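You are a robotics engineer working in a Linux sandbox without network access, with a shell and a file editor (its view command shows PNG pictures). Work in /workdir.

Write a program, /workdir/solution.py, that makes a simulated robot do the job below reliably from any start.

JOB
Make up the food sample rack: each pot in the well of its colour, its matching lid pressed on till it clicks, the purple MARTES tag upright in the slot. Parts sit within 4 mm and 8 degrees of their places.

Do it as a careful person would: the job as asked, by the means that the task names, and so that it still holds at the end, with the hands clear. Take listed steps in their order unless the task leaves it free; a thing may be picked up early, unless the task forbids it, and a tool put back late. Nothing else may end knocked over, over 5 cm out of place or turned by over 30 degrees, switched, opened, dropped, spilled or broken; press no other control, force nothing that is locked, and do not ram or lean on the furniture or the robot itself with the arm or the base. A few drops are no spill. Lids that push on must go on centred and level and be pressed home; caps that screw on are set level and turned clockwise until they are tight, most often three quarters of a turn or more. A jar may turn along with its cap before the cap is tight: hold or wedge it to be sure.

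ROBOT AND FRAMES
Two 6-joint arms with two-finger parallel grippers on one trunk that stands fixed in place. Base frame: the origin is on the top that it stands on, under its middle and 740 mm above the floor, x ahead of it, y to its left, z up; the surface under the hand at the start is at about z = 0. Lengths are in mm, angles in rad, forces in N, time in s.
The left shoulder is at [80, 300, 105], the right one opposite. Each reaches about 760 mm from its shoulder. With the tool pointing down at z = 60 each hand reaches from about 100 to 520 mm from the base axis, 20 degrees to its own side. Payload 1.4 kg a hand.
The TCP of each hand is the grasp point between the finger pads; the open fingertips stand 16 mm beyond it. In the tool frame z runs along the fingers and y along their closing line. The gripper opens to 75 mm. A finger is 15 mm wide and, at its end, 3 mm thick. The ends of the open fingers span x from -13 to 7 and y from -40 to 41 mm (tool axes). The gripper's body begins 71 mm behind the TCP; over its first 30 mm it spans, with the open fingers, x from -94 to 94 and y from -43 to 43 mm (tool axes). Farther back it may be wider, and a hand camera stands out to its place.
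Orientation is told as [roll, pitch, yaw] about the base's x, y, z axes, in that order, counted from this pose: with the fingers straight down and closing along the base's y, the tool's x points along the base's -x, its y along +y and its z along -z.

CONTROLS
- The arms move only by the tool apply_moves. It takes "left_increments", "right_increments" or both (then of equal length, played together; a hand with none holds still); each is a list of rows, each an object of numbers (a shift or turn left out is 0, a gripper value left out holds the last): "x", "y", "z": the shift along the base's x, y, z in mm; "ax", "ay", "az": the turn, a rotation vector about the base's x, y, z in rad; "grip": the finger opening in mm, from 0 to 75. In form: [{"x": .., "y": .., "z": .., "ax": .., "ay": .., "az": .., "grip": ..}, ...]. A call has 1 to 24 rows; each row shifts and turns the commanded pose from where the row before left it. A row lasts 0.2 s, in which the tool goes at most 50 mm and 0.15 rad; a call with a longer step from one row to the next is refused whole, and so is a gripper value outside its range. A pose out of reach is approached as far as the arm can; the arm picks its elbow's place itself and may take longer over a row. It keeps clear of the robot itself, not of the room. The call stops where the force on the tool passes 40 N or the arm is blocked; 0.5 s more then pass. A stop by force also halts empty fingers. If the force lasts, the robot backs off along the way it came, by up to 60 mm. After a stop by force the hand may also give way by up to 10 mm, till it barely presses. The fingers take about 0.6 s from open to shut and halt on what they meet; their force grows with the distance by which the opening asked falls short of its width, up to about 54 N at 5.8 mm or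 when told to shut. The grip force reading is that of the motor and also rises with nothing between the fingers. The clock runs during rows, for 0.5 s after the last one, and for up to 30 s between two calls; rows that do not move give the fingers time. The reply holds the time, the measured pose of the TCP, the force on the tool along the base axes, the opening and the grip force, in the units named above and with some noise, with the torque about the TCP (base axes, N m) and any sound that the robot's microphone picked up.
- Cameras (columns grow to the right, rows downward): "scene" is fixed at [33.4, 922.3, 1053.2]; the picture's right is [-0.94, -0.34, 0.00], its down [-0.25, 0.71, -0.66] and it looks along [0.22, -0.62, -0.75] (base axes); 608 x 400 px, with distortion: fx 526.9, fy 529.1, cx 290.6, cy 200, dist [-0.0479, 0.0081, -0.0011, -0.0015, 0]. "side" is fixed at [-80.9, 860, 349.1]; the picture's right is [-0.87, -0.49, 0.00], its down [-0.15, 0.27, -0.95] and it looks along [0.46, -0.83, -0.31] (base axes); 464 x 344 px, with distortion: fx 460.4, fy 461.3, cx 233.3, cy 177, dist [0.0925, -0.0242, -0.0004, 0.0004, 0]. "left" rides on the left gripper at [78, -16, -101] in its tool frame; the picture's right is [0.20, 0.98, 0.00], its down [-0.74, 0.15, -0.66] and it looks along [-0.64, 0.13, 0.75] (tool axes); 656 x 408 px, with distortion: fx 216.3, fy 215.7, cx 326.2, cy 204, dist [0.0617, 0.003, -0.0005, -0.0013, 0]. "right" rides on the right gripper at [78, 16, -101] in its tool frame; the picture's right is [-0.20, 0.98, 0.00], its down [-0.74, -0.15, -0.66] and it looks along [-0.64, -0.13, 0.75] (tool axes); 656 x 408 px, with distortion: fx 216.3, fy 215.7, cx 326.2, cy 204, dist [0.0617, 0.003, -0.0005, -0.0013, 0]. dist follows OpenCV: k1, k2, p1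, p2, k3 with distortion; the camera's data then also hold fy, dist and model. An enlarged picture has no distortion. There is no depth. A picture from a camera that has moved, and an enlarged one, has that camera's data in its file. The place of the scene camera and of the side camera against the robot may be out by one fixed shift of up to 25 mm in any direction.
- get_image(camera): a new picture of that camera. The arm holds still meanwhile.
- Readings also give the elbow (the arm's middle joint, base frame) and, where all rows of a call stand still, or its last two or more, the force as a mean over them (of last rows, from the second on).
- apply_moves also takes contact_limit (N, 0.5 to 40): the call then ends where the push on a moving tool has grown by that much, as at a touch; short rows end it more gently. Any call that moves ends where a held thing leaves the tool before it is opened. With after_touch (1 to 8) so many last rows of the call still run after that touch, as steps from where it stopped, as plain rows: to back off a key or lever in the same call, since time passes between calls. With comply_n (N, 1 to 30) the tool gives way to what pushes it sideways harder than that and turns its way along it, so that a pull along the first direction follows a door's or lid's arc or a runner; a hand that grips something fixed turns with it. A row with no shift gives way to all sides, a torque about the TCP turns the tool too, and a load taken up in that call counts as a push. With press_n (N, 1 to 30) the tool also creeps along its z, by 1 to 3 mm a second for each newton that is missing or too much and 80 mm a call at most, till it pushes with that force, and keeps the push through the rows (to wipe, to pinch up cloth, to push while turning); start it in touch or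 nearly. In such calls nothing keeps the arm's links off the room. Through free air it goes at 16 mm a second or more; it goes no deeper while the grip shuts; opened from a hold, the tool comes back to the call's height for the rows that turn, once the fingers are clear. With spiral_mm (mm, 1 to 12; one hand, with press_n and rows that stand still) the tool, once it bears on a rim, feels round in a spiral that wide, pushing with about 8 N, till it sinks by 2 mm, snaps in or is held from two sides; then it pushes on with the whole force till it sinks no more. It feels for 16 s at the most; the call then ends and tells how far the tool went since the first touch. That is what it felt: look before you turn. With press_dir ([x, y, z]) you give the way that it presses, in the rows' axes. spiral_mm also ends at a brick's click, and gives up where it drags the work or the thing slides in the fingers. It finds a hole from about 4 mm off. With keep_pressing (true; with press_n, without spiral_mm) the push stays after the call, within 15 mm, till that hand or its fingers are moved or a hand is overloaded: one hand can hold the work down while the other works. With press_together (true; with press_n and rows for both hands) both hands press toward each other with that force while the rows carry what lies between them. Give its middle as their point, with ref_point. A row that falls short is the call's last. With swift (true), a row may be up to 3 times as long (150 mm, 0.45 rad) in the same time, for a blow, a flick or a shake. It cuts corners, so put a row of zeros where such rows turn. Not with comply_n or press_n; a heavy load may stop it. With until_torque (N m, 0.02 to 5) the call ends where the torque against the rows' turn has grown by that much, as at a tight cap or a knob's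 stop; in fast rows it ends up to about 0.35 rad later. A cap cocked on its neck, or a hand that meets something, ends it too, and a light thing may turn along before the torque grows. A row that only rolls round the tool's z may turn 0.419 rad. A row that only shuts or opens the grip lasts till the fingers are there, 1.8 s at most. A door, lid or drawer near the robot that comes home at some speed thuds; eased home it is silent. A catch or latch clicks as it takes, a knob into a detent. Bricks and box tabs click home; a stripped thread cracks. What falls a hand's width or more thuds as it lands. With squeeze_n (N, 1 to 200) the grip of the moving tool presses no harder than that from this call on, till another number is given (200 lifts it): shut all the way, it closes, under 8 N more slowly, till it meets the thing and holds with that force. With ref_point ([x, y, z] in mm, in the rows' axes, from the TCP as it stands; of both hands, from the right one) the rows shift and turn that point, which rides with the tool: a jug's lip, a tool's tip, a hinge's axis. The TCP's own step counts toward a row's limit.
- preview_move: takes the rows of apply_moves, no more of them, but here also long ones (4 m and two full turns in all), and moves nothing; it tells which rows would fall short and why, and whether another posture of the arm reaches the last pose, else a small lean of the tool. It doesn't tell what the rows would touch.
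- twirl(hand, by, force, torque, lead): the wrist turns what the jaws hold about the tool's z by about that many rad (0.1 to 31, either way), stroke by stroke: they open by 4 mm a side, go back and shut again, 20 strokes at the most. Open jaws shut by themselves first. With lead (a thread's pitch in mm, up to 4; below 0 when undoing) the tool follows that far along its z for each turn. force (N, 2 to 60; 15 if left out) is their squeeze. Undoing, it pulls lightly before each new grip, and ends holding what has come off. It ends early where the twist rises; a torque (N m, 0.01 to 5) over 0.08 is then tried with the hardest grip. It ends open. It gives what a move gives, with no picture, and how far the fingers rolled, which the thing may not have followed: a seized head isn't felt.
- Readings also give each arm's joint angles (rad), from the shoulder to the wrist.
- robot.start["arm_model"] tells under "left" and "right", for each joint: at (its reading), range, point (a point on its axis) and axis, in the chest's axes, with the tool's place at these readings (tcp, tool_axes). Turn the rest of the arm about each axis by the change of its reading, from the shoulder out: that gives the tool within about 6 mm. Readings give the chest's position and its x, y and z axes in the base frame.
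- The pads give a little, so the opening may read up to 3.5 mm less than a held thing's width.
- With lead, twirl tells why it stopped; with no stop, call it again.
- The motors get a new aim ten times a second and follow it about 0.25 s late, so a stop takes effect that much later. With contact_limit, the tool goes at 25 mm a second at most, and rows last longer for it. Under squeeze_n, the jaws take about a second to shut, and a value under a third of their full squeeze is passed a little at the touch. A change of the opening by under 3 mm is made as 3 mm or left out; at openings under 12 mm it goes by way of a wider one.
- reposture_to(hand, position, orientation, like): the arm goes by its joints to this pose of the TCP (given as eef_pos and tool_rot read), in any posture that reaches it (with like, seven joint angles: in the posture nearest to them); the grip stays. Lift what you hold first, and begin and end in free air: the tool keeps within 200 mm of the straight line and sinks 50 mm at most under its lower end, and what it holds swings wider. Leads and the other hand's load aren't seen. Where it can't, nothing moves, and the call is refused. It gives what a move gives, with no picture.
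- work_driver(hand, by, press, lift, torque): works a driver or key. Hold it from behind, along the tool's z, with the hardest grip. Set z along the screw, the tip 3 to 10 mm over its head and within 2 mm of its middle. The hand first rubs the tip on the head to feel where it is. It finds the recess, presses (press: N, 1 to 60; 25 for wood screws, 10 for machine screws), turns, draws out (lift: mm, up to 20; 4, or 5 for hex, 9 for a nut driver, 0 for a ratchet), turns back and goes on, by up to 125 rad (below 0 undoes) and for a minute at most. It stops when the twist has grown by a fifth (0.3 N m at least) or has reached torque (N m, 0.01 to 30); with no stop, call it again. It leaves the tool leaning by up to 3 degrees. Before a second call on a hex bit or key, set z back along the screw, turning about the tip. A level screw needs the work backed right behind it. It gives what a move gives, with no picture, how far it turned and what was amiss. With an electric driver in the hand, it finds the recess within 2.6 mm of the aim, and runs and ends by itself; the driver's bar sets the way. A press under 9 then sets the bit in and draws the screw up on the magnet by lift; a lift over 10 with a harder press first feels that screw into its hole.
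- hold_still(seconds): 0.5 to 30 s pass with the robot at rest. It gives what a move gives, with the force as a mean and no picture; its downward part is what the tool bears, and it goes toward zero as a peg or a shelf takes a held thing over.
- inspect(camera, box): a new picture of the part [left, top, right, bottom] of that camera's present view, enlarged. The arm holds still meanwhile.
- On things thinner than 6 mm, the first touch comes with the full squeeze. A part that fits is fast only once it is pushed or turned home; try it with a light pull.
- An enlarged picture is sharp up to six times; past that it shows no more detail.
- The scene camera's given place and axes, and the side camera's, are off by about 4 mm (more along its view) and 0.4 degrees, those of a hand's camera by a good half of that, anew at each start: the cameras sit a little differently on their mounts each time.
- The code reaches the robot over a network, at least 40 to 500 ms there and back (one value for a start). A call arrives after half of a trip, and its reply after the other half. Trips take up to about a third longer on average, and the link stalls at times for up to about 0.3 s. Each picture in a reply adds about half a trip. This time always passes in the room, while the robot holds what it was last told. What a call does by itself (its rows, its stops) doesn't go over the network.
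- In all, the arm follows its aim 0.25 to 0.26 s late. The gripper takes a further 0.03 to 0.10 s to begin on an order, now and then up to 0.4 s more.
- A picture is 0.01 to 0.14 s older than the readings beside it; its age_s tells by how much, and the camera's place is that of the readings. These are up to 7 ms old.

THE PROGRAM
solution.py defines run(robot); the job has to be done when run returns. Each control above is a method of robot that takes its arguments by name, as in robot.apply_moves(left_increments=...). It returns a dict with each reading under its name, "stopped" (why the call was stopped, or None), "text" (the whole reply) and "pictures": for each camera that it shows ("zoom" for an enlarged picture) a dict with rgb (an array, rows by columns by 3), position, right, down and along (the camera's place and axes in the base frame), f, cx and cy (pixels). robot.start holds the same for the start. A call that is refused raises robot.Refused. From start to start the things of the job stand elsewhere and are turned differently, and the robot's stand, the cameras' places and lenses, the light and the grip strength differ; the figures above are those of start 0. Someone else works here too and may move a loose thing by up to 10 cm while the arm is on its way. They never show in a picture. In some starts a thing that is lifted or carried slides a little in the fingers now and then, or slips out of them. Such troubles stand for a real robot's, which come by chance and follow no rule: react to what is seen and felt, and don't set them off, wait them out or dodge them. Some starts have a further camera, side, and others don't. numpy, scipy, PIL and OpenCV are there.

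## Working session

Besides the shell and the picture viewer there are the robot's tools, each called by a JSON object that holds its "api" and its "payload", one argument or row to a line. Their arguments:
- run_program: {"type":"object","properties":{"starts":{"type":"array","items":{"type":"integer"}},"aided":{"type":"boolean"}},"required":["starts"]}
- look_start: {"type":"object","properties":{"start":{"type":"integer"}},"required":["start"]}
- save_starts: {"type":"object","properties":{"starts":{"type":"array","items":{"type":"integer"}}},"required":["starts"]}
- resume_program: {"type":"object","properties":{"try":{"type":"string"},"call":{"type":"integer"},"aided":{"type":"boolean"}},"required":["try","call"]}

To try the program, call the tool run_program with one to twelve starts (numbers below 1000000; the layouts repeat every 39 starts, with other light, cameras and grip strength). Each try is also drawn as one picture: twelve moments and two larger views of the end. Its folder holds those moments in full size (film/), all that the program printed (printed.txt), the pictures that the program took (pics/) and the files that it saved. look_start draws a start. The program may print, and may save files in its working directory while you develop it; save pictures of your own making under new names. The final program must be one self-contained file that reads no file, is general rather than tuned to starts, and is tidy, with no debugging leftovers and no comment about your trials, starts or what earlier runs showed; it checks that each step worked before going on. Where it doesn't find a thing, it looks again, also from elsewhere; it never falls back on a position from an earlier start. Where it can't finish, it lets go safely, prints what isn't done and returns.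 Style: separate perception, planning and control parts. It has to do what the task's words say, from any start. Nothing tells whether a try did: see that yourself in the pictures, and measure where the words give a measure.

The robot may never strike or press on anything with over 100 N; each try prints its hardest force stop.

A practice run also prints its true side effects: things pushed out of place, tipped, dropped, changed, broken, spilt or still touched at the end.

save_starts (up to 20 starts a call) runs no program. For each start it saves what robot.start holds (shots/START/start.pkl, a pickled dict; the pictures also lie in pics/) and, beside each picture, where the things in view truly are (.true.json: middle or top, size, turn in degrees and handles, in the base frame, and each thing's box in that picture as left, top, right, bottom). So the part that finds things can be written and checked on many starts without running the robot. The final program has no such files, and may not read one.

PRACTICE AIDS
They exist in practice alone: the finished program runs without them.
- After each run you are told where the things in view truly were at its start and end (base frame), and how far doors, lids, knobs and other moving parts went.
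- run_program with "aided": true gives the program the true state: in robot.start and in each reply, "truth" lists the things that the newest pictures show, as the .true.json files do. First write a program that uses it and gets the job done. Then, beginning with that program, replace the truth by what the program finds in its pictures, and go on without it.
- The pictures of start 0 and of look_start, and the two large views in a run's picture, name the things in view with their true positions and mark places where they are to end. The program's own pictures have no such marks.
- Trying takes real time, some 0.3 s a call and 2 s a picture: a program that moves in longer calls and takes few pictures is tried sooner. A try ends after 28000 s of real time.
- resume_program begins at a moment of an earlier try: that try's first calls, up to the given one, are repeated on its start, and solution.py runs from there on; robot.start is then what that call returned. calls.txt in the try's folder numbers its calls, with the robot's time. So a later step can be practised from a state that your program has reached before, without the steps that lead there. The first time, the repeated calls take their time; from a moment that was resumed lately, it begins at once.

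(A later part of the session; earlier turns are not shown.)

```bash
cd /workdir && sed -n '/#43 /,/#56 /p' runs/013_start3/log.txt | cut -c1-200; echo; sed -n '/===== the purple tag/,/===== the red lid/p' runs/013_start2/log.txt | cut -c1-200 | head -60
```

```text
  #43 t67 l n1 d[-1.6 -0.9 -1.2]   -> [283.8 336.4  48.3] F[0.2 0.2 0.1] w75.0 g0.0  
 v18 l rwh:100 por:88 pgr:100 pye:100 tte:100  play [-11   2   2   2  -1  -1]
  #45 t69 l n2 d[0 0 0] [0.0] {'squeeze_n': 30} -> [283.7 336.4  48.3] F[ 0.5 -0.2 -0.7] w48.1 g28.2  
 v19 l rwh:100 por:87 pgr:100 tte:100  HELD [ 3.6 -0.3 49.4] [ 0.1 -0.1] play [-3  1  3  3 -2  0]
    TRUTH lentil sample [289.0, 310.0, 29.0] yaw 174.0 tilt 0
  #47 t71 l n15 d[ 111.9 -201.9   83.1]   -> [310.4 315.9 129. ] F[-1.4 -0.1 -1.3] w19.4 g0.1 stopped in row 5 (left hand): the held thing left the tool; the commanded pose is now the measured one 
Setback: stopped in row 5 (left hand): the held thing left the tool; the commanded pose is now the measured one.
  #48 t73 l n2 d[0 0 0] [75.0]  -> [310.4 316.1 129. ] F[ 0.  -0.3  0.5] w74.5 g0.1  
 v20 l rwh:99 por:70 pgr:87 pye:85 tpi:100 tte:67  play [-1 -5 -6  1  3  1]
===== the orange pot
  #50 t75 l n6 d[-37.5 -12.7   8.3]   -> [274.4 303.5 137.7] F[0.3 0.5 0. ] w74.5 g0.1  
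 v21 l rwh:95 por:85 pre:82 pgr:79 pye:88 tpu:100  play [ -6  -1  -1   0 -12  -3]
  #52 preview []
  #53 t77 l n6 d[ 13.9   5.5 -23.3]   -> [286.7 308.4 114.1] F[-0.5 -0.8 -0.4] w74.5 g0.1  
 v22 l rwh:100 por:77 pgr:78 pye:87 tpi:98 tte:80  play [12 -2 -3  2  8 -2]
  #55 t79 l n3 d[  1.4   0.8 -37.3]   -> [288.3 309.5  77.9] F[-0.3 -0.1  0.7] w74.5 g0.1  
 v23 l rwh:99 por:86 pgr:79 pye:91 tpi:92 tte:92  play [ 8  0  1 -3 -1 -3]
  #57 t80 l n4 d[ -0.3  -0.1 -29. ]   -> [287.2 309.6  48.9] F[ 0.4 -0.3  0.6] w74.5 g0.0  
 v24 l rwh:99 por:88 pye:96 tpi:100  play [ 5  2  2 -5 -2 -2]
  #59 t82 l n2 d[0 0 0] [0.0] {'squeeze_n': 30} -> [287.2 309.1  47.7] F[-1.2 -0.6  0.1] w47.7 g28.7  
 v25 l rwh:100 por:87 pye:100 tpi:100  HELD [ 2.8 -0.1 49.4] [ 0.2 -0.1] play [ 1  0  2 -1 -5 -1]
    TRUTH lentil sample [394.0, 131.0, 110.0] yaw 143.0 tilt 0
  #61 t86 l n13 d[ 107.7 -173.9   83. ]   -> [393.  136.1 129.8] F[-3.2  2.5 -1.3] w47.7 g28.9  
 v26 l rwh:100 por:85 pye:95 lgr:100 lye:94 tpu:91  HELD [ 2.9 -0.1 49.3] [-0.1  0. ] play [-5  0 -2 -8  6  3]
    TRUTH lentil sample [398.0, 128.0, 63.0] yaw 143.0 tilt 0
  #63 t88 l n4 d[  1.6  -1.6 -49.7]   -> [396.3 133.6  82.3] F[-0.5  0.6  0. ] w47.7 g28.4  
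    TRUTH lentil sample [396.0, 129.0, 59.0] yaw 143.0 tilt 0
  #64 t88 l n1 d[-1.4  0.7 -1.8]   -> [394.6 133.9  78.7] F[-5.5  3.1 -2.8] w47.7 g29.1  
 v27 l rwh:99 por:87 pye:91 lgr:98 lye:100 tpu:79 tpi:94  HELD [ 2.8 -0.1 49.4] [0.2 0. ] play [-12   3  -5 -10   9   0]
    TRUTH lentil sample [396.0, 129.0, 37.0] yaw 143.0 tilt 0
  #66 t91 l n8 d[  0.    0.  -24.4]   -> [395.2 134.7  56.7] F[ 1.5 -0.7  1.5] w47.7 g28.6  
  #67 t92 l n2 d[0. 0. 2.]   -> [395.1 134.6  56.8] F[ 0.5 -0.3  1.3] w47.7 g29.3  
  #68 t93 l n2 d[0 0 0] [60.7]  -> [395.1 134.6  56.8] F[ 0.9 -0.7  0.3] w60.7 g0.1  
  #69 t94 l n3 d[-0.   0.3 34. ]   -> [394.5 136.7  87.4] F[-0.2 -0.5 -0.4] w60.7 g0.0  
  #70 t96 l n2 d[0 0 0] [75.0]  -> [394.9 136.8  89. ] F[0.3 0.4 1.1] w74.8 g0.0  
 v28 l rwh:98 por:83 pye:92 lgr:93 lye:100 tpi:97 tte:81  play [ 15   2  -2 -10   3   6]
rel goal [-0.2  0.7 -0.3] 0.3
===== the blue pot
  #72 preview []
  #73 t98 l n8 d[-195.5  -24.1   25.4]   -> [201.4 112.5 116.1] F[ 0.8 -0.8  0.3] w74.8 g0.0  
 v29 l rwh:82 por:77 pbl:72 pre:67 lor:100 lgr:98 lye:83 tte:97  play [ 6  4  4 -1 -1  7]
  #75 t100 l n3 d[ -2.   -0.9 -38.9]   -> [198.7 110.   78.8] F[0.4 0.5 1.9] w74.8 g0.1  
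  #76 t101 l n1 d[ 0.6  1.3 -1.3]   -> [198.8 111.9  76.2] F[0.6 0.3 0.3] w74.8 g0.1  
 v30 l rwh:67 por:82 pbl:77 pre:88 lor:100 lgr:97 lye:88 tte:100  play [-4  2  5 -1 -4  5]
  #78 t102 l n4 d[  0.2  -0.9 -27. ]   -> [199.4 110.   50.5] F[-0.3 -0.8  0.3] w74.8 g0.1  
  #79 t103 l n1 d[-0.3  0.8 -1.1]   -> [200.1 111.1  48.6] F[ 1.3 -3.7  0.4] w74.8 g0.0  
  #80 t104 l n1 d[-0.9 -0.1  0.4]   -> [199.4 110.5  48.7] F[ 0.7 -0.6  0. ] w74.8 g0.0  
 v31 l rwh:63 por:74 pbl:71 pre:92 lye:100 tte:100  play [-6  8  5 -3 -4  6]
  #82 t106 l n2 d[0 0 0] [0.0] {'squeeze_n': 30} -> [199.1 110.5  48.6] F[ 0.  -0.6  0.9] w47.8 g29.1  
 v32 l rwh:81 por:66 pbl:85 pre:92 lor:94 tte:100  HELD [ 9.5 -0.2 48.5] [-0.4 -0.3] play [ 4  5  5 -2 -1  6]
    TRUTH fish sample [392.0, 50.0, 109.0] yaw -89.0 tilt 1
  #84 t110 l n12 d[196.7 -53.1  82.2]   -> [393.4  58.2 128.4] F[-3.1  2.4 -2.2] w47.8 g28.6  
 v33 l rwh:98 por:80 pbl:86 lre:100 lgr:97 lye:96 tpi:94 tte:94  HELD [ 9.5 -0.3 48.6] [0.4 0.2] play [ 6  0 -1 -4  2 -5]
    TRUTH fish sample [393.0, 49.0, 57.0] yaw -89.0 tilt 1
  #86 t112 l n4 d[  2.3  -1.2 -48.5]   -> [394.6  57.2  76.9] F[ 0.9 -1.3  0.3] w47.8 g28.5  
    TRUTH fish sample [394.0, 50.0, 59.0] yaw -89.0 tilt 1
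  #87 t112 l n1 d[ 0.9 -0.1  2.4]   -> [395.7  57.6  79.1] F[-5.3  3.8 -2.6] w47.8 g28.6  
 v34 l rwh:97 por:82 pbl:85 lre:100 lgr:92 lye:100 tpu:100 tte:83  HELD [ 9.5 -0.3 48.5] [0.1 0.1] play [15  2 -3 -9  7  1]
    TRUTH fish sample [395.0, 49.0, 40.0] yaw -89.0 tilt 0
  #89 t115 l n8 d[  0.    0.  -25.2]   -> [396.7  57.1  60.1] F[-0.2 -0.3 -0.3] w47.8 g28.2  
    TRUTH fish sample [396.0, 49.0, 37.0] yaw -89.0 tilt 0
  #90 t116 l n3 d[ 0.  0. -4.]   -> [397.2  56.9  56.8] F[ 0.5 -1.1  1.2] w47.8 g28.4  
  #91 t117 l n2 d[0. 0. 2.]   -> [397.2  56.9  56.9] F[-0.3 -1.2  0.1] w47.8 g28.8  
  #92 t118 l n2 d[0 0 0] [60.8]  -> [397.8  56.5  56.4] F[ 0.6 -1.6  0. ] w60.8 g0.0  
  #93 t119 l n3 d[ 0.1  0.4 34. ]   -> [397.1  57.2  87.4] F[ 0.1 -0.4 -0.8] w60.8 g0.0  
  #94 t121 l n2 d[0 0 0] [75.0]  -> [397.4  57.3  87.9] F[ 0.4 -1.  -0.1] w74.9 g0.1  
 v35 l rwh:97 por:82 pbl:84 lre:100 lye:96 tpu:94 tpi:90 tte:88  play [11  0 -3 -5  8 -1]
rel goal [ 0.   1.8 -0.1] 0.6
===== the red pot
  #96 preview []
  #97 t124 l n9 d[-197.   173.4   24.2]   -> [203.1 230.2 115. ] F[-0.2  0.6  0.1] w74.9 g0.1  
 v36 l rwh:84 por:76 pbl:86 pre:82 pye:92 lgr:95 tpu:100 tpi:95  play [ -1  -3   2   5 -11  -2]
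  #99 t125 l n4 d[ -2.4  -0.  -40.8]   -> [198.5 230.2  76. ] F[ 0.   0.5 -1.2] w74.9 g0.1  
  #100 t126 l n1 d[ 1.8 -0.  -1.5]   -> [200.2 231.2  74.8] F[-0.4  0.1  0.3] w74.9 g0.0  
 v37 l rwh:62 pbl:86 pre:83 pye:92 lgr:100 tpu:100  play [  9   0   2   4 -13   1]
  #102 t128 l n4 d[  0.5  -0.7 -28.6]   -> [201.3 230.5  46.9] F[-0.4  0.   0.4] w74.9 g0.0  
 v38 l rwh:47! pbl:79 pre:83 pye:84 tpu:100  play [  2   0   4   5 -11   3]
  #104 t130 l n2 d[0 0 0] [0.0] {'squeeze_n': 30} -> [200.8 230.8  46.1] F[-0.5 -0.7 -0.2] w48.1 g28.2  
 v39 l rwh:44! por:62 pbl:86 pre:84 pye:86 lgr:50! tpu:100  HELD [14.5 -0.3 47.2] [ 0.1 -0.2] play [  4   2   6   1 -10   2]
    TRUTH meat sample [393.0, -27.0, 106.0] yaw -41.0 tilt 1
  #106 t135 l n17 d[ 195.1 -251.3   84.1]   -> [394.7 -18.5 125.1] F[-2.1  2.9 -2.2] w48.1 g28.4  
 v40 l rwh:100 pbl:77 pre:83 lbl:90 lre:100 lye:94 tpu:91 tpi:100 tte:97  HELD [14.5 -0.3 47.1] [0.1 0.1] play [-14   2  -2  -7   2  -7]
    TRUTH meat sample [395.0, -31.0, 60.0] yaw -42.0 tilt 1
  #108 t136 l n4 d[ -0.6  -3.9 -45.4]   -> [395.9 -23.1  79.6] F[ 1.4 -0.6 -0.4] w48.1 g28.5  
    TRUTH meat sample [392.0, -31.0, 58.0] yaw -42.0 tilt 1
  #109 t137 l n1 d[-1.4  0.5  0.1]   -> [394.3 -22.4  78.2] F[ 6.7 -6.9  0.9] w48.1 g28.3  
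 v41 l rwh:100 pbl:79 pre:83 lbl:100 lre:100 lye:94 tpu:87 tpi:100 tte:100  HELD [14.5 -0.3 47.2] [0.2 0. ] play [ -3  11  -4 -10   7 -10]
    TRUTH meat sample [392.0, -31.0, 37.0] yaw -42.0 tilt 0
  #111 t139 l n7 d[  0.    0.  -23.7]   -> [393.4 -23.1  56.4] F[ 2.8 -1.3  0. ] w48.1 g28.4  
  #112 t140 l n2 d[0. 0. 2.]   -> [393.6 -22.9  56.6] F[-0.1  0.4 -1.8] w48.1 g28.9  
  #113 t142 l n2 d[0 0 0] [61.1]  -> [394.  -23.6  59. ] F[ 0.2 -0.2 -0.3] w61.1 g0.0  
  #114 t143 l n3 d[ 0.   0.5 34. ]   -> [394.3 -23.9  91.7] F[-0.3 -0.1  0.9] w61.1 g0.1  
  #115 t144 l n2 d[0 0 0] [75.0]  -> [394.2 -23.9  93.1] F[ 2.1 -1.  -0.1] w75.0 g0.0  
 v42 l rwh:100 pbl:72 pre:81 lbl:96 lre:100 lgr:100 lye:94 tpu:92 tpi:98 tte:100  play [-9  3 -2 -8  0 -4]
rel goal [ 0.4 -0.3 -0.7] 0.5
===== the green pot
  #117 preview []
  #118 t148 l n14 d[ 75.2 438.9  20.7]   -> [469.5 414.2 114.2] F[-7.6 -1.3 -3.8] w75.0 g0.1  
 v43 l pgr:79 pye:56  play [-10  -3  -7  -8   1   2]
  #120 t150 l n3 d[ -0.4   0.7 -38.8]   -> [469.8 415.3  80.4] F[ 1.  -0.5  1.6] w75.0 g0.1  
  #121 t150 l n1 d[-0.6 -0.3 -4. ]   -> [469.2 415.8  77.2] F[5.8 1.1 1.6] w75.0 g0.1  
 v44 l pgr:84 pye:88  play [-1 -1 -5 -8  2  1]
  #123 t152 l n4 d[ -0.5  -0.1 -29.7]   -> [468.9 415.   47. ] F[-0.2 -0.3 -0.4] w75.0 g0.1  
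 v45 l pgr:83 pye:87  play [ -1   2  -5 -10   5   2]
  #125 t154 l n2 d[0 0 0] [0.0] {'squeeze_n': 30} -> [468.8 415.   44.9] F[0.9 0.8 0.2] w48.1 g27.7  
 v46 l pgr:88 pye:87  HELD [ 8.6 -0.1 46.7] [ 0.2 -0.3] play [-1  0 -3 -6  3  1]
    TRUTH spinach sample [315.0, 130.0, 107.0] yaw -99.0 tilt 1
  #127 t159 l n18 d[-153.3 -277.7   82. ]   -> [315.6 136.1 123.3] F[ 1.1 -0.7 -1.8] w48.1 g28.0  
 v47 l rwh:96 por:69 pre:83 pgr:87 pye:95 lor:96 lbl:100 lre:98 lye:96 tpu:94 tpi:100  HELD [ 8.6 -0.1 46.7] [0.3 0.7] play [-10   0   1   0  -5  -4]
    TRUTH spinach sample [313.0, 132.0, 61.0] yaw -94.0 tilt 0
  #129 t161 l n4 d[ -0.3   0.5 -46.9]   -> [312.7 137.5  77.7] F[ 4.4 -2.7  1.6] w48.0 g27.6  
  #130 t162 l n1 d[ 2.1 -0.7 -1. ]   -> [313.6 138.2  77.1] F[-1.4  0.  -0.5] w48.0 g27.2  
    TRUTH spinach sample [314.0, 131.0, 59.0] yaw -94.0 tilt 0
  #131 t162 l n1 d[ 1.3 -1.3 -0.5]   -> [314.5 137.4  76.1] F[-0.6  0.3 -1. ] w48.0 g26.9  
    TRUTH spinach sample [316.0, 130.0, 60.0] yaw -94.0 tilt 1
  #132 t163 l n1 d[ 0.6 -0.7  0.3]   -> [316.4 135.9  76.6] F[-0.9  1.1 -0.6] w48.0 g27.2  
  #133 t164 l n1 d[-0.9  0.5 -0.1]   -> [315.6 136.6  76.2] F[ 0.8  0.3 -0.7] w48.0 g27.0  
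 v48 l rwh:98 pbl:85 pre:68 pgr:87 pye:96 lre:100 lye:97 tpi:90  HELD [ 9.  -0.1 47. ] [-0.4 -0.8] play [-5  0  6 -4  0  2]
  #135 t165 l n2 d[ 0.7 -0.4  1.1]   -> [316.8 136.   77.8] F[-1.7  0.5 -1.9] w48.0 g27.0  
 v49 l rwh:98 pbl:82 pre:71 pgr:87 pye:96 lre:100 lye:97 tpi:93  HELD [ 9.  -0.1 47. ] [ 0.1 -0.4] play [-8  0  6 -5 -3  2]
    TRUTH spinach sample [317.0, 130.0, 37.0] yaw -94.0 tilt 0
  #137 t168 l n8 d[  0.    0.  -26.5]   -> [317.5 135.7  53.9] F[ 0.3 -0.9  1.4] w48.0 g27.5  
  #138 t168 l n2 d[0. 0. 2.]   -> [317.4 135.5  54. ] F[0.3 0.4 0.1] w48.0 g27.0  
  #139 t170 l n2 d[0 0 0] [61.0]  -> [317.6 135.9  54. ] F[ 0.4 -1.3  0.6] w61.0 g0.0  
  #140 t171 l n3 d[ 0.1  0.3 34.1]   -> [318.5 134.2  87. ] F[ 0.8  0.4 -0.8] w61.0 g0.0  
  #141 t172 l n2 d[0 0 0] [75.0]  -> [318.7 134.4  88.2] F[-0.8 -0.1 -0.2] w75.0 g0.0  
 v50 l rwh:94 por:83 pbl:80 pgr:85 pye:96 lre:100 lye:98 tpu:97 tpi:93  play [-2  1  1 -3  0  4]
rel goal [-0.1  1.4 -0.3] 0.3
===== the yellow pot
  #143 preview []
  #144 t175 l n8 d[108.8 187.9  26.4]   -> [428.5 324.7 117.3] F[-2.9 -0.7 -0.5] w75.0 g0.1  
 v51 l rwh:94 pye:88 tte:98  play [ 0 -4 -4  0 -2 -7]
  #146 t177 l n4 d[ -1.5  -2.5 -40.4]   -> [427.3 322.2  77.3] F[ 0.5  0.3 -0.7] w75.0 g0.0  
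 v52 l pye:89 tte:100  play [-10  -1  -3  -4   8  -2]
  #148 t178 l n4 d[ -0.5  -0.9 -28.2]   -> [426.6 320.1  50. ] F[0.3 0.  1. ] w75.0 g0.0  
  #149 t179 l n1 d[ 0.2  0.9 -0.7]   -> [426.2 320.6  48. ] F[-2.4 -0.3  0. ] w75.0 g0.1  
 v53 l pye:92 tte:95  play [-2  1 -2 -4 10 -2]
  #151 t181 l n2 d[0 0 0] [0.0] {'squeeze_n': 30} -> [426.  320.4  46.5] F[0.8 0.3 0.2] w48.0 g29.0  
 v54 l pye:90 tte:95  HELD [ 2.6  0.1 47.9] [ 0.  -0.2] play [-6  0 -1 -1  0  1]
    TRUTH custard sample [313.0, 50.0, 107.0] yaw 8.0 tilt 1
  #153 t185 l n15 d[-110.4 -260.6   83.6]   -> [314.5  59.8 126.3] F[ 1.1 -1.  -0.2] w48.0 g28.8  
 v55 l rwh:93 por:84 pbl:67 pgr:72 pye:90 lor:96 lbl:100 lre:100 lgr:100 lye:94 tpu:89 tpi:88 tte:73  HELD [ 2.7  0.1 47.8] [-0.   0.3] play [ 2 -2  0 -3 -2 -3]
    TRUTH custard sample [314.0, 51.0, 63.0] yaw 8.0 tilt 0
  #155 t187 l n4 d[  1.1  -0.4 -46.9]   -> [315.2  60.5  82.3] F[-1.2  1.9 -1.6] w48.0 g28.6  
  #156 t188 l n1 d[ 0.3 -0.9 -2.3]   -> [316.   59.3  81.1] F[-0.8  1.5 -0.5] w48.0 g28.7  
 v56 l rwh:90 por:75 pbl:57 pre:81 pgr:76 pye:90 lor:100 lbl:100 lye:85 tpu:94 tte:97  HELD [ 2.6  0.1 47.7] [-0.2 -0.1] play [ 4  2 -4 -4 -7 -4]
    TRUTH custard sample [315.0, 50.0, 37.0] yaw 8.0 tilt 0
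  #158 t190 l n8 d[  0.    0.  -27.6]   -> [316.3  59.   56.1] F[ 0.4 -0.6  2.3] w48.0 g28.6  
  #159 t191 l n2 d[0. 0. 2.]   -> [316.5  59.2  56.2] F[ 1.4 -1.1  1.1] w48.0 g28.9  
  #160 t192 l n2 d[0 0 0] [61.0]  -> [316.6  59.3  56.1] F[ 0.7 -1.1  0.4] w61.0 g0.0  
  #161 t194 l n3 d[ 0.2  0.4 34. ]   -> [316.2  60.2  87.2] F[-0.5  0.1 -1.2] w61.0 g0.1  
  #162 t195 l n2 d[0 0 0] [75.0]  -> [316.6  60.5  88.4] F[ 0.9 -0.4  0.4] w75.0 g0.1  
 v57 l rwh:90 por:80 pbl:80 pre:77 pgr:75 pye:89 lor:96 lbl:100 lre:100 lgr:100 lye:96 tpu:97 tte:89  play [ 6  3 -1 -5 -9 -3]
rel goal [ 0.3  0.7 -0.2] 0.2
===== the orange lid
  #164 preview []
  #165 t198 l n7 d[-105.9 -152.    31.3]   -> [211.7 -95.1 120. ] F[-3.6  8.1 -4.6] w75.0 g0.0  
 v58 l rwh:92 pre:83 pye:75 lor:94 lbl:96 lre:100 lgr:98 lye:95 tpu:94  play [-7 -8 -5  2 -3  2]
  #167 t200 l n5 d[ -2.6   1.9 -69.6]   -> [209.5 -91.7  49.7] F[ 0.8 -1.8 -0.9] w75.0 g0.0  
  #168 t200 l n1 d[-0.4 -1.2  0.5]   -> [208.7 -92.3  50. ] F[-3.1  8.3 -2.4] w75.0 g0.0  
 v59 l rwh:100 pre:85 lor:100 lbl:100 lgr:100  play [-7 -1 -1 -2  0  4]
  #170 t202 l n4 d[ -0.1  -1.2 -27. ]   -> [208.8 -93.9  26.8] F[-0.8  0.  -0.1] w75.0 g0.1  
  #171 t203 l n1 d[-0.1  0.3 -3.1]   -> [207.8 -92.3  21.8] F[0.1 1.7 0. ] w75.0 g0.1  
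  #172 t204 l n1 d[ 0.7 -1.   0.9]   -> [207.5 -93.3  21. ] F[ 0.1  0.9 -0.3] w74.9 g0.1  
  #173 t204 l n1 d[ 0.9 -0.2  1.6]   -> [208.3 -93.3  22.4] F[-2.5  4.8 -0.9] w75.0 g0.0  
 v60 l rwh:61 pre:84 lor:96 lbl:100 lgr:100  play [15  1  0 -1  3  3]
  #175 t206 l n2 d[0 0 0] [0.0] {'squeeze_n': 35} -> [208.3 -94.   22.9] F[-0.8  1.8  1.2] w54.9 g34.8  
 v61 l rwh:61 pre:89 lor:100 lbl:100 lgr:100 lye:100  HELD [ 0.8  0.1 18.9] [0.2 0.1] play [12  0  0 -1  1  0]
    TRUTH sample lid [397.0, 129.0, 92.0] yaw -143.0 tilt 0
  #177 t211 l n16 d[188.8 229.   80.4]   -> [397.6 134.6 102.8] F[ 1.8 -0.7  0.6] w54.9 g35.0  
 v62 l rwh:94 por:70 pbl:79 pre:76 pgr:100 pye:92 lor:98 lgr:100 lye:91 tpu:89 tpi:94  HELD [ 0.9  0.  18.9] [-0.1 -0.4] play [ 2  0 -5 -2  0  6]
    TRUTH sample lid [396.0, 130.0, 78.0] yaw -143.0 tilt 0
  #179 t212 l n2 d[ -0.9  -0.2 -13.6]   -> [396.2 135.   88.8] F[ 1.  -0.6 -0.2] w54.9 g34.5  
  #180 t213 l n1 d[ 0.4 -0.5  0.3]   -> [396.5 134.8  89.3] F[-2.   0.6 -1.1] w54.9 g34.3  
 v63 l rwh:94 por:74 pbl:87 pre:77 pgr:88 pye:92 lor:95 lgr:100 lye:100 tpu:50! tpi:96  HELD [ 0.7 -0.  18.8] [0.1 0.1] play [-4 -2 -2 -2 -3  2]
    TRUTH sample lid [397.0, 129.0, 63.0] yaw -143.0 tilt 0
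  #182 t215 l n6 d[  0.    0.  -19.3]   -> [396.8 134.1  74.3] F[-1.7  1.1  2. ] w54.9 g35.0  
  #183 t216 l n2 d[0. 0. 2.]   -> [396.9 134.3  74.6] F[-2.7  0.9 -0.2] w54.9 g34.6  
  #184 t217 l n2 d[0 0 0] [67.9]  -> [396.8 134.1  74.6] F[-0.6  0.3 -0.1] w67.9 g0.2  
  #185 t218 l n3 d[ 0.1  0.3 34. ]   -> [397.4 133.9 106.1] F[-2.1  0.5 -1.1] w67.9 g0.1  
  #186 t220 l n2 d[0 0 0] [75.0]  -> [397.5 134.3 106.1] F[-0.2  0.1 -1.3] w74.9 g0.1  
< truncated lines 182-309 >
...RUTH sample lid [315.0, 132.0, 93.0] yaw -137.0 tilt 0
  #292 t358 r n16 d[-169.8  271.1   89.4]   -> [309.2 140.3 114.1] F[-0.5 -2.2 -1.5] w54.7 g34.7  
 v87 r rwh:93 por:86 pbl:57 pgr:79 pye:80 lor:94 lbl:94 lgr:88 tpi:100 tte:100  HELD [ 2.3 -0.1 20. ] [ 0.7 -0.1] play [  0  -1  -6  -1 -23  -2]
    TRUTH sample lid [315.0, 130.0, 75.0] yaw -137.0 tilt 1
  #294 t359 r n2 d[  1.4  -2.1 -14.8]   -> [309.6 138.1  96.5] F[0.9 1.5 2.2] w54.7 g34.8  
    TRUTH sample lid [316.0, 130.0, 78.0] yaw -137.0 tilt 1
  #295 t360 r n1 d[0.8 0.1 2.3]   -> [310.7 137.8  98.9] F[-0.6 -1.5  0. ] w54.7 g34.4  
 v88 r rwh:92 por:86 pgr:80 pye:77 lor:93 lbl:84 lgr:88 tpi:100 tte:97  HELD [ 2.1 -0.1 20.2] [-0.3  0.2] play [20 -1 -4 -3 -5  3]
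  #297 t361 r n2 d[ 1.  -0.6  0.5]   -> [312.1 137.8  98.8] F[-0.5 -0.6 -0.9] w54.7 g34.7  
  #298 t362 r n1 d[-0.3 -0.5  0.5]   -> [312.  137.9  98.6] F[ 0.5  0.9 -0.5] w54.7 g34.9  
  #299 t363 r n1 d[-0.2 -0.6  0.6]   -> [312.  137.7  99.5] F[1.3 2.5 1.1] w54.7 g34.6  
    TRUTH sample lid [317.0, 128.0, 77.0] yaw -137.0 tilt 0
  #300 t364 r n1 d[-0.2 -0.4 -0.1]   -> [311.3 136.9  98.6] F[1.6 2.5 0.5] w54.7 g35.4  
 v89 r rwh:94 por:85 pgr:80 pye:75 lbl:88 lgr:88 tpi:100 tte:97  HELD [ 2.  -0.1 20.3] [-0.2 -0. ] play [13  2  1 -4 -8  1]
    TRUTH sample lid [317.0, 129.0, 64.0] yaw -137.0 tilt 0
  #302 t366 r n6 d[  0.    0.  -17.6]   -> [312.2 137.3  85. ] F[0.1 0.9 0.3] w54.7 g34.6  
  #303 t367 r n2 d[0. 0. 2.]   -> [312.1 137.2  85.1] F[ 0.   0.4 -0.5] w54.7 g34.5  
  #304 t368 r n2 d[0 0 0] [67.7]  -> [312.6 136.8  85. ] F[ 1.2  1.  -0.3] w67.7 g0.0  
  #305 t369 r n3 d[ 0.3 -0.8 34. ]   -> [312.5 134.6 122.7] F[-2.7 -3.8 -1.7] w67.7 g0.0  
  #306 t370 r n2 d[0 0 0] [75.0]  -> [312.9 134.7 120.2] F[0.4 1.4 0.7] w74.8 g0.0  
 v90 r rwh:95 por:73 pbl:67 pgr:86 pye:74 lor:100 lbl:94 lgr:97 tpi:100 tte:97  play [  8   3  -2  -4 -15   5]
rel goal [0.7 0.7 0.3] 0.3
===== the green lid
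  #308 t376 r n2 d[0 0 0] [0.0] {'squeeze_n': 10} -> [313.  134.3 120.7] F[-0.5 -1.  -0.9] w0.0 g18.1  
  #309 t378 r n4 d[  0.2   5.  -16.5]   -> [313.4 138.7  99.5] F[0.4 1.1 0.7] w0.0 g18.1  
 v91 r rwh:95 por:82 pgr:91 pye:75 lor:94 lbl:88 lgr:92 tpi:100 tte:100  play [-2  3  0 -4 -2  6]
  #311 t379 r n2 d[-1.5  0.9  5.1]   -> [311.8 140.1 106.5] F[2.4 4.4 1.1] w0.0 g18.1  
  #312 t380 r n3 d[ 0.  0. -7.]   -> [311.8 140.1  98.9] F[1.2 2.2 1. ] w0.0 g18.1  
  #313 t381 r n3 d[ 0.  0. -7.]   -> [312.  140.4  97. ] F[1.9 3.2 2.7] w0.0 g18.3  {'heard': 'snap'}
  #314 t382 r n3 d[ 0.  0. 29.]   -> [311.5 140.5 125.6] F[-3.1 -6.2 -3.4] w0.0 g18.2  
  #315 t384 r n2 d[0 0 0] [75.0]  -> [311.  140.4 121.8] F[-0.9 -2.2 -0.2] w74.5 g0.0  
rel goal [0.4 0.5 0.6] 0.5
===== the yellow lid
  #316 preview []
  #317 t387 r n10 d[  20.7 -286.7   -2.4]   -> [ 333.1 -145.   122.1] F[0.  0.9 0.3] w74.5 g0.0  
 v92 r rwh:89 pbl:95 pre:58 pye:85 lor:100 lbl:100 lgr:90 lye:94 tpu:92  play [15  0  1  3  6  4]
  #319 t388 r n5 d[ -1.3  -1.3 -70.4]   -> [ 330.3 -146.1   52.8] F[0.8 1.  2. ] w74.5 g0.0  
  #320 t389 r n1 d[ 1.2 -0.2 -0.9]   -> [ 331.2 -146.9   51. ] F[-4.  -1.5  0.3] w74.5 g0.0  
 v93 r rwh:74 pbl:87 pye:69 lye:96 tpu:92  play [16  4  3 -1 -1  1]
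  #322 t391 r n4 d[  0.7   0.6 -27.1]   -> [ 331.9 -146.8   25.1] F[-1.1  0.4  0.2] w74.5 g0.1  
 v94 r rwh:47! pye:67 lye:100  play [14  4  2 -1  7 -1]
  #324 t393 r n2 d[0 0 0] [0.0] {'squeeze_n': 35} -> [ 331.4 -146.8   23.3] F[0.2 0.2 0.5] w54.9 g34.6  
 v95 r rwh:53! pbl:88 pye:68 lye:95  HELD [ 0.7 -0.1 20.4] [0.  0.2] play [ 5  1  3  3  1 -2]
    TRUTH sample lid [318.0, 48.0, 95.0] yaw 19.0 tilt 0
  #326 t396 r n13 d[-21.3 205.2  88.9]   -> [312.3  57.7 113.8] F[-2.9 -4.  -3.2] w54.9 g34.4  
 v96 r rwh:91 pre:84 pgr:90 pye:82 lor:91 lre:97 lgr:100 lye:73 tpu:79 tte:68  HELD [ 1.2 -0.1 19.9] [ 0.4 -0.2] play [ -7  -3   0   3 -12   1]
    TRUTH sample lid [317.0, 50.0, 79.0] yaw 20.0 tilt 0
  #328 t398 r n2 d[ -2.5   1.6 -16.5]   -> [310.9  59.6  98.3] F[ 0.6  0.  -0.1] w54.9 g34.8  
    TRUTH sample lid [315.0, 49.0, 77.0] yaw 20.0 tilt 1
  #329 t399 r n1 d[-0.9 -0.2 -0.8]   -> [309.   58.9  95.7] F[0.5 0.1 0.2] w54.9 g34.8  
  #330 t400 r n1 d[0.6 0.3 1.3]   -> [308.7  58.7  96. ] F[-0.5 -2.2 -0.8] w54.9 g35.3  
  #331 t400 r n1 d[0.9 0.5 1.1]   -> [309.5  59.8  96.2] F[-0.8 -1.8  0.4] w54.9 g34.9  
 v97 r rwh:91 pre:77 pgr:89 pye:83 lor:96 lre:100 lgr:100 lye:93 tpu:100 tte:94  HELD [ 1.  -0.1 19.8] [-0.4  0.3] play [-7 -1  1  1 -1  2]
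    TRUTH sample lid [316.0, 51.0, 63.0] yaw 19.0 tilt 0
  #333 t402 r n6 d[  0.    0.  -17.9]   -> [310.   60.3  82.4] F[1.4 2.5 4.1] w54.9 g34.7  
  #334 t403 r n2 d[0. 0. 2.]   -> [310.1  60.2  82.6] F[0.6 2.2 1.3] w54.9 g34.6  
  #335 t404 r n2 d[0 0 0] [67.9]  -> [310.4  60.5  82.6] F[0.4 0.7 0.6] w67.9 g0.1  
  #336 t406 r n3 d[ 0.3 -0.7 34. ]   -> [310.1  60.6 116.9] F[-1.8 -2.   0.6] w67.9 g0.1  
  #337 t407 r n2 d[0 0 0] [75.0]  -> [310.4  61.1 116. ] F[0.5 0.4 0.5] w74.9 g0.1  
 v98 r rwh:89 por:79 pre:83 pgr:75 pye:95 lor:97 lbl:94 lre:100 lgr:95 lye:94 tpu:70 tte:68  play [-7 -2  1  1 -2  0]
rel goal [0.1 1.4 0.4] 0.1
===== the yellow lid
  #339 t413 r n2 d[0 0 0] [0.0] {'squeeze_n': 10} -> [309.6  60.4 113.8] F[1.7 0.2 0.7] w0.0 g0.1  
  #340 t414 r n5 d[  3.2   1.4 -11.6]   -> [312.1  61.7 103.5] F[1.2 1.9 0.8] w0.0 g0.0  
 v99 r rwh:92 pbl:71 pre:83 pgr:69 pye:89 lbl:97 lre:100 lgr:97 lye:89 tpu:97 tpi:100 tte:89  play [ 8 -1 -2  6 -8 -2]
  #342 t416 r n2 d[ 1.4 -0.8 -1. ]   -> [313.2  61.4 102.4] F[ 0.   2.  -0.1] w0.0 g0.0  
  #343 t417 r n3 d[ 0.  0. -7.]   -> [313.3  61.4  95.1] F[0.  1.9 0.6] w0.0 g0.0  
  #344 t418 r n3 d[ 0.  0. -7.]   -> [313.3  61.6  93.8] F[0.8 2.1 2.8] w0.0 g0.0  
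  #345 t419 r n3 d[ 0.  0. -7.]   -> [313.4  61.6  93.3] F[2.4 4.1 8.3] w0.0 g0.0  
  #346 t420 r n3 d[ 0.  0. -7.]   -> [313.3  61.   92.8] F[-3.8 -3.3  5.3] w0.0 g0.2  
  #347 t421 r n3 d[ 0.  0. -7.]   -> [313.2  61.2  92.5] F[ 1.   1.1 11.5] w0.0 g0.0  
  #348 t423 r n3 d[ 0.  0. -7.]   -> [312.7  61.5  92.3] F[-0.1  2.2 13.3] w0.0 g0.0  
  #349 t424 r n3 d[ 0.  0. -7.]   -> [312.7  61.5  91.8] F[-1.6 -0.8 15.6] w0.0 g0.1  
  #350 t425 r n3 d[ 0.  0. -7.]   -> [312.9  61.4  91.4] F[-1.7 -1.7 17.8] w0.0 g0.2  
  #351 t426 r n3 d[ 0.  0. -7.]   -> [312.5  61.6  91. ] F[-3.  -2.8 20.4] w0.0 g0.1  
  #352 t427 r n3 d[ 0.  0. -7.]   -> [312.3  61.2  89.7] F[-2.5 -4.1 22. ] w0.0 g0.1  {'heard': 'snap'}
  #353 t429 r n7 d[ 0.  0. 85.]   -> [312.7  60.1 115.2] F[-0.3  0.4 -0.4] w0.0 g0.0  
  #354 t431 r n2 d[0 0 0] [75.0]  -> [314.   60.1 116.7] F[-0.9 -0.5 -0.7] w74.5 g0.1  
rel goal [-0.1  1.1  0.7] 0.2
===== the purple tag
  #355 preview []
  #356 t433 r n9 d[177.9 -90.9   5.2]   -> [492.4 -28.8 124.5] F[-2.1 -2.1 -1.3] w74.5 g0.1  
 v100 r tpu:96 tpi:98 tte:91  play [ 7 -3 -5 -7  2 -8]
  #358 t435 r n4 d[ -1.3  -1.5 -41.7]   -> [490.7 -31.4  80.1] F[-0.8  0.4 -0.1] w74.5 g0.1  
 v101 r lre:100 tpu:98 tpi:98 tte:100  play [12  1 -1 -8  3  1]
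  #360 t437 r n4 d[  0.6   1.  -24.8]   -> [491.3 -30.1  54.2] F[3.  1.6 0.2] w74.5 g0.2  
 v102 r lre:95 tpu:85 tpi:98 tte:100  play [ 6  4 -5 -4 -3 -3]
  #362 t439 r n2 d[0 0 0] [0.0] {'squeeze_n': 25} -> [491.6 -29.7  57.1] F[0.8 0.3 1.2] w54.2 g23.4  
 v103 r lre:100 tpu:43! tpi:98 tte:93  HELD [14.5 -0.  43.2] [0. 0.] play [ 5  1 -3 -4  2 -1]
    TRUTH tuesday tag [312.0, -31.0, 105.0] yaw -92.0 tilt 1
  #364 t442 r n12 d[-182.     9.3   76.5]   -> [309.7 -20.4 130.5] F[1.1 1.9 0.6] w54.2 g22.9  
 v104 r rwh:85 por:84 pye:100 lor:100 lbl:88 lgr:84 lye:94 tpu:93 tte:79  HELD [14.2  0.  43.1] [-0.  -0.3] play [-3 -3  1  7 -5 -6]
    TRUTH tuesday tag [313.0, -30.0, 79.0] yaw -92.0 tilt 1
  #366 t444 r n3 d[  0.5   1.5 -29.5]   -> [310.7 -19.1 104.1] F[0.7 1.2 0.6] w54.2 g23.2  
    TRUTH tuesday tag [312.0, -30.0, 76.0] yaw -91.0 tilt 1
  #367 t445 r n1 d[-0.4  0.1 -2.5]   -> [309.5 -19.7 101.5] F[0.5 1.1 1.7] w54.2 g23.0  
    TRUTH tuesday tag [312.0, -31.0, 74.0] yaw -91.0 tilt 1
  #368 t445 r n1 d[ 0.6  0.6 -0.4]   -> [308.8 -19.3  99.4] F[-2.  -5.  -1.8] w54.2 g22.6  
  #369 t446 r n1 d[1.1 0.3 1.3]   -> [310.8 -19.4 100.4] F[-1.7 -1.2 -0.5] w54.2 g23.6  
  #370 t447 r n1 d[-0.5  0.4  0.5]   -> [311.4 -19.1 100.4] F[0.1 1.  1.8] w54.2 g23.4  
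  #371 t448 r n1 d[-1.   0.1  0.5]   -> [309.9 -18.  100.6] F[ 0.2  1.6 -0.7] w54.2 g22.6  
 v105 r rwh:89 pgr:78 pye:88 lor:94 lbl:100 lre:100 lgr:81 lye:88 tpu:100 tte:100  HELD [14.1  0.  43.1] [ 0.1 -0.1] play [ 0 -1  2  4 -1 -4]
  #373 t449 r n2 d[ 0.4 -1.1  0.3]   -> [310.1 -19.2 100.3] F[ 0.8  1.1 -0.3] w54.2 g23.3  
 v106 r rwh:93 pgr:80 pye:83 lor:81 lbl:100 lre:100 lgr:81 lye:88 tpu:95 tte:100  HELD [14.1  0.1 43. ] [ 0.  -0.1] play [12 -2  1  3  1 -4]
  #375 t450 r n2 d[ 0.8 -0.5  0.4]   -> [310.5 -19.7 100.3] F[ 1.3  1.2 -0.3] w54.2 g23.1  
 v107 r rwh:89 pgr:80 pye:83 lor:90 lbl:100 lre:100 lgr:81 lye:91 tpu:98 tte:100  HELD [14.1  0.1 43. ] [ 0.  -0.1] play [19 -2  1  3 -1 -3]
  #377 t452 r n2 d[ 0.8 -0.4  0.5]   -> [310.5 -20.4 100.4] F[-0.6  0.7  0.2] w54.2 g23.3  
  #378 t452 r n1 d[0.7 0.3 0.3]   -> [311.  -21.2 100.5] F[ 0.3  0.  -0.5] w54.2 g23.0  
  #379 t453 r n1 d[0.3 0.9 0.2]   -> [312.1 -19.8 103. ] F[-2.5 -3.1 -1.4] w54.2 g23.4  
  #380 t454 r n1 d[-0.6 -0.2 -1.8]   -> [312.5 -19.3 103. ] F[ 0.1  1.3 -0.4] w54.2 g22.8  
  #381 t455 r n1 d[-0.9 -0.6 -1.8]   -> [310.9 -19.7 102. ] F[ 0.1 -0.5  1.1] w54.2 g23.4  
 v108 r rwh:90 pgr:78 pye:87 lor:87 lbl:94 lre:100 lgr:81 lye:91 tpu:100 tte:100  HELD [14.1  0.  43. ] [ 0.  -0.2] play [10 -2 -1  3  0 -4]
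    TRUTH tuesday tag [314.0, -30.0, 52.0] yaw -92.0 tilt 1
  #383 t457 r n8 d[  0.    0.  -27.3]   -> [311.5 -19.3  77. ] F[-0.2 -0.1  2.2] w54.2 g23.1  
  #384 t458 r n2 d[0. 0. 2.]   -> [311.4 -19.2  77.2] F[0.2 0.  0.7] w54.2 g23.3  
  #385 t459 r n2 d[0 0 0] [67.2]  -> [311.2 -19.2  76.7] F[-0.9 -1.3  0. ] w67.2 g0.0  
  #386 t461 r n3 d[ 0.2 -0.6 34. ]   -> [310.4 -21.9 105.6] F[-0.5  0.2 -1.3] w67.2 g0.0  
  #387 t462 r n2 d[0 0 0] [75.0]  -> [310.2 -21.6 105.7] F[-0.6 -0.2 -0.7] w75.0 g0.0  
 v109 r rwh:90 pgr:78 pye:91 lor:97 lre:100 lgr:81 lye:94 tpu:94 tte:100  play [ 9 -1  3  0  0 -2]
rel goal [-0.  -0.1 -0.4] 0.4
  #389 t466 r n19 d[-132.4 -505.5   81.8]   -> [ 180.5 -526.1  191.2] F[ 0.8 -1.5 -0.2] w75.0 g0.1  
The rack is made up.

===== the purple tag
  #491 t737 l n16 d[-125.8  435.8   76.5]   -> [184.4 527.  190.5] F[ 0.4 -0.3  0.7] w75.0 g0.0  
  #492 preview []
  #493 t742 r n18 d[305.2 360.  -64.6]   -> [ 498.1 -143.7  116. ] F[-3.4 -1.  -1. ] w75.0 g0.1  
 v112 r tpu:94 tpi:97 tte:90  play [  2  -8  -1  15  -7 -15]
  #495 t744 r n4 d[  2.2  -1.6 -40.3]   -> [ 500.9 -144.8   71.6] F[2.9 2.5 0.4] w75.0 g0.1  
  #496 t745 r n1 d[-0.5 -0.4  3.3]   -> [ 500.  -145.6   74.6] F[-6.1 -1.5 -2.8] w75.0 g0.0  
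 v113 r tpu:98 tpi:94 tte:96  play [ 12  -3   0   6   2 -12]
  #498 t748 r n4 d[  0.3  -0.2 -26.5]   -> [ 500.1 -146.5   50.7] F[ 2.3  0.6 -0.8] w75.0 g0.1  
  #499 t748 r n1 d[ 0.2  0.5 -2.1]   -> [ 500.6 -146.5   49.5] F[-8.6 -2.6 -1.4] w75.0 g0.0  
 v114 r tpu:100 tpi:96 tte:100  play [ 11  -7  -3   5  -1 -11]
  #501 t751 r n2 d[0 0 0] [0.0] {'squeeze_n': 25} -> [ 501.3 -145.9   51.2] F[5.9 2.7 2.5] w54.1 g22.1  
 v115 r tpu:71 tpi:96 tte:100  HELD [ 3.3  0.4 36.7] [  3.9 -19.6] play [11 -3  0  3 -2 -8]
Setback: the purple tag can't be set down the way it is held.
Setback: there is no place for the purple tag.
  #503 t753 r n2 d[0 0 0] [67.1]  -> [ 501.3 -146.1   50.9] F[-1.2 -0.1 -0.4] w67.3 g0.2  
  #504 t755 r n3 d[-0.1 -0.2 34. ]   -> [ 499.3 -146.7   83.5] F[-3.  -0.8 -0.8] w67.3 g0.1  
  #505 t756 r n2 d[0 0 0] [75.0]  -> [ 499.7 -146.7   84.9] F[-0.8  1.2  0.6] w75.0 g0.0  
  #506 t758 r n2 d[0 0 0] [75.0]  -> [ 499.7 -146.7   84.9] F[ 0.2 -0.5  0.8] w75.0 g0.0  
 v116 r tpu:96 tpi:96 tte:96  play [ 6 -6 -2  5  1 -9]
===== the purple tag
  #508 t762 r n14 d[-227.6  -39.8   86.5]   -> [ 274.1 -185.8  170.6] F[0.4 0.5 0.3] w75.0 g0.1  
 v117 r rwh:69 por:87 pbl:80 pre:90 pye:79 lor:100 lbl:100 lre:100 lgr:100 lye:97 tpu:79 tpi:83 tte:67  play [-1 -3  3 16  4 -6]
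  #510 preview []
  #511 t766 r n13 d[226.1  40.8 -56.4]   -> [ 500.2 -143.8  119.9] F[2.  1.5 2. ] w75.0 g0.1  
 v118 r tpu:97 tpi:88 tte:94  play [14 -8 -5  4 -8 -9]
  #513 t769 r n4 d[ -0.   -2.8 -44.3]   -> [ 499.  -147.6   69.3] F[2.3 0.5 1.1] w75.0 g0.1  
  #514 t770 r n1 d[0.9 0.8 5. ]   -> [ 499.6 -148.2   72.3] F[-1.6 -0.3 -1.3] w75.0 g0.0  
  #515 t771 r n1 d[0.4 1.3 2.6]   -> [ 500.9 -146.8   76.2] F[-2.3  0.2 -1.4] w75.0 g0.1  
 v119 r tpu:98 tpi:96 tte:91  play [ 6 -4 -2  3 -1 -4]
  #517 t773 r n4 d[ -0.9   1.1 -28.2]   -> [ 500.5 -146.1   48.9] F[ 1.8 -0.5  0.3] w75.0 g0.0  
 v120 r tpu:98 tpi:96 tte:100  play [-2 -2 -1  0  0 -5]
  #519 t776 r n2 d[0 0 0] [0.0] {'squeeze_n': 25} -> [ 501.2 -145.1   49.4] F[1.8 0.8 0.4] w54.1 g21.9  
 v121 r tpu:73 tpi:98 tte:100  HELD [ 3.6  0.  33. ] [  3.2 -20.3] play [-2 -3 -2 -2  0 -4]
Setback: the purple tag can't be set down the way it is held.
Setback: there is no place for the purple tag.
  #521 t778 r n2 d[0 0 0] [67.1]  -> [ 500.5 -146.    50. ] F[-1.8 -1.   0.1] w67.3 g0.0  
  #522 t779 r n3 d[-0.1 -0.2 34. ]   -> [ 498.8 -145.5   80. ] F[-2.1 -0.9 -1.1] w67.3 g0.1  
  #523 t781 r n2 d[0 0 0] [75.0]  -> [ 499.  -145.2   80.1] F[-1.2 -0.4 -0.9] w75.0 g0.0  
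  #524 t782 r n2 d[0 0 0] [75.0]  -> [ 499.  -145.1   80.2] F[-1.8 -0.7 -0.8] w75.0 g0.1  
 v122 r tpu:96 tpi:96 tte:92  play [-4 -6 -4  0  2 -5]
===== the purple tag
  #526 t786 r n14 d[-227.2  -41.1   91.1]   -> [ 274.9 -186.3  173.8] F[ 0.   0.2 -0.8] w75.0 g0.1  
 v123 r rwh:66 por:93 pbl:73 pre:89 pye:75 lor:100 lbl:100 lre:100 lgr:97 lye:97 tpu:77 tpi:81 tte:70  play [-1 -1  3 10  6 -6]
  #528 preview []
  #529 t790 r n13 d[225.4  41.4 -59.4]   -> [ 496.8 -143.2  117.3] F[-7.3 -2.9 -3.1] w75.0 g0.0  
 v124 r tpu:94 tpi:94 tte:94  play [ 13  -8  -5   4 -10  -5]
  #531 t793 r n4 d[  3.8  -3.3 -41.7]   -> [ 501.9 -147.1   72.6] F[1.  0.5 0.8] w75.0 g0.0  
 v125 r tpu:96 tpi:96 tte:90  play [14 -3 -3 -2 -2 -1]
  #533 t795 r n4 d[ -1.5   0.7 -24.5]   -> [ 499.7 -147.1   46.9] F[1.2 1.1 0.2] w75.0 g0.1  
 v126 r tpu:94 tpi:96  play [12  0 -3 -7  2 -4]
    TRUTH tuesday tag [502.0, -143.0, 32.0] yaw -87.0 tilt 0
    TRUTH tag holder [498.0, -58.0, 12.0] yaw -87.0 tilt 0
  #535 t798 r n2 d[0 0 0] [0.0] {'squeeze_n': 25} -> [ 500.  -147.5   49.2] F[ 1.   1.1 -0.2] w54.1 g23.1  
 v127 r tpu:84 tpi:96 tte:100  HELD [ 0.9  0.1 34.1] [ -5.5 -19.4] play [13 -1 -4 -8 -3  3]
    TRUTH tuesday tag [306.0, 5.0, 94.0] yaw -87.0 tilt 20
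  #537 t803 r n14 d[-190.3  144.    69.5]   -> [309.9  -4.6 115.5] F[-0.7 -0.5 -1.5] w54.1 g22.7  
 v128 r rwh:93 por:85 pgr:81 pye:94 lor:100 lbl:100 lre:93 lgr:94 lye:100 tpu:91 tte:60  HELD [ 7.5  0.3 45. ] [ 4.2 20.2] play [-4  1  0 -1 11  7]
    TRUTH tuesday tag [307.0, 16.0, 110.0] yaw -88.0 tilt 1
  #539 t805 r n6 d[-4.  10.3 11.6]   -> [305.5   7.  128. ] F[ 1.4 -0.7 -0.3] w54.1 g22.6  
```

```bash
cd /workdir && grep -h "snap" runs/013_start*/log.txt | sed -E 's/.*t[0-9]+ (.) n([0-9]+) d(\[[^]]*\]).*F\[ *[^ ]+ +[^ ]+ +([^ ]+) *\].*w([0-9.]+) .*/\1 F\4 w\5/' | tr '\n' ';'; echo; grep -h -B3 -A4 "#267 " runs/013_start2/log.txt | cut -c1-160; grep -h "TRUTH" runs/013_start*/log.txt | awk '$NF>4' | sort | uniq -c | head
```

```text
l F18.8 w0.0;r F19. w0.0;r F0.1 w67.6;r F1.7 w0.0;l F18.7 w0.0;l F20.7 w0.0;r F19.5 w0.0;r F22.4 w0.0;r F2.7 w0.0;r F22. w0.0;r F17.9 w0.0;r F18.3 w0.0;r F21.2 w0.0;r F1.5 w67.4;r F1.7 w67.4;r F19. w0.0;r F21. w0.0;r F19.8 w0.0;r F21.8 w0.0;r F18.4 w0.8;r F18.7 w0.0;r F19.9 w0.3;r F17.9 w0.0;r F-0.5 w0.3;r F22.9 w0.0;l F-0.7 w67.7;r F20.3 w0.0;r F18.3 w0.3;r F22.7 w0.0;r F18.1 w0.0;
    TRUTH sample lid [387.0, 15.0, 63.0] yaw 37.0 tilt 0
  #265 t384 r n6 d[  0.   0. -18.]   -> [385.5   4.4  71.8] F[1.9 1.2 2.7] w54.7 g34.6  
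  #266 t385 r n2 d[0. 0. 2.]   -> [385.5   4.4  71.9] F[0.  0.3 2. ] w54.7 g34.8  
  #267 t386 r n2 d[0 0 0] [67.7]  -> [385.3   4.5  71.8] F[-0.1 -0.1  0.1] w67.6 g0.0  {'heard': 'snap'}
  #268 t388 r n3 d[ 0.  -0.4 34. ]   -> [384.5   3.2 101.5] F[-0.6 -0.5 -0.4] w67.6 g0.1  
  #269 t389 r n2 d[0 0 0] [75.0]  -> [383.4   3.5 101.9] F[-4.1 -5.  -2.2] w74.7 g0.1  
 v79 r rwh:93 por:94 pbl:76 pre:77 pgr:70 pye:87 lor:100 lbl:88 lre:97 tpu:96 tpi:83 tte:60  play [ 9 -3  2  2  0  3]
rel goal [0.7 1.3 0.6] 0.4
      1     TRUTH tuesday tag [238.0, 21.0, 101.0] yaw -30.0 tilt 20
      1     TRUTH tuesday tag [273.0, 44.0, 98.0] yaw -116.0 tilt 15
      1     TRUTH tuesday tag [306.0, 5.0, 94.0] yaw -87.0 tilt 20
      1     TRUTH tuesday tag [316.0, -61.0, 98.0] yaw 4.0 tilt 18
```

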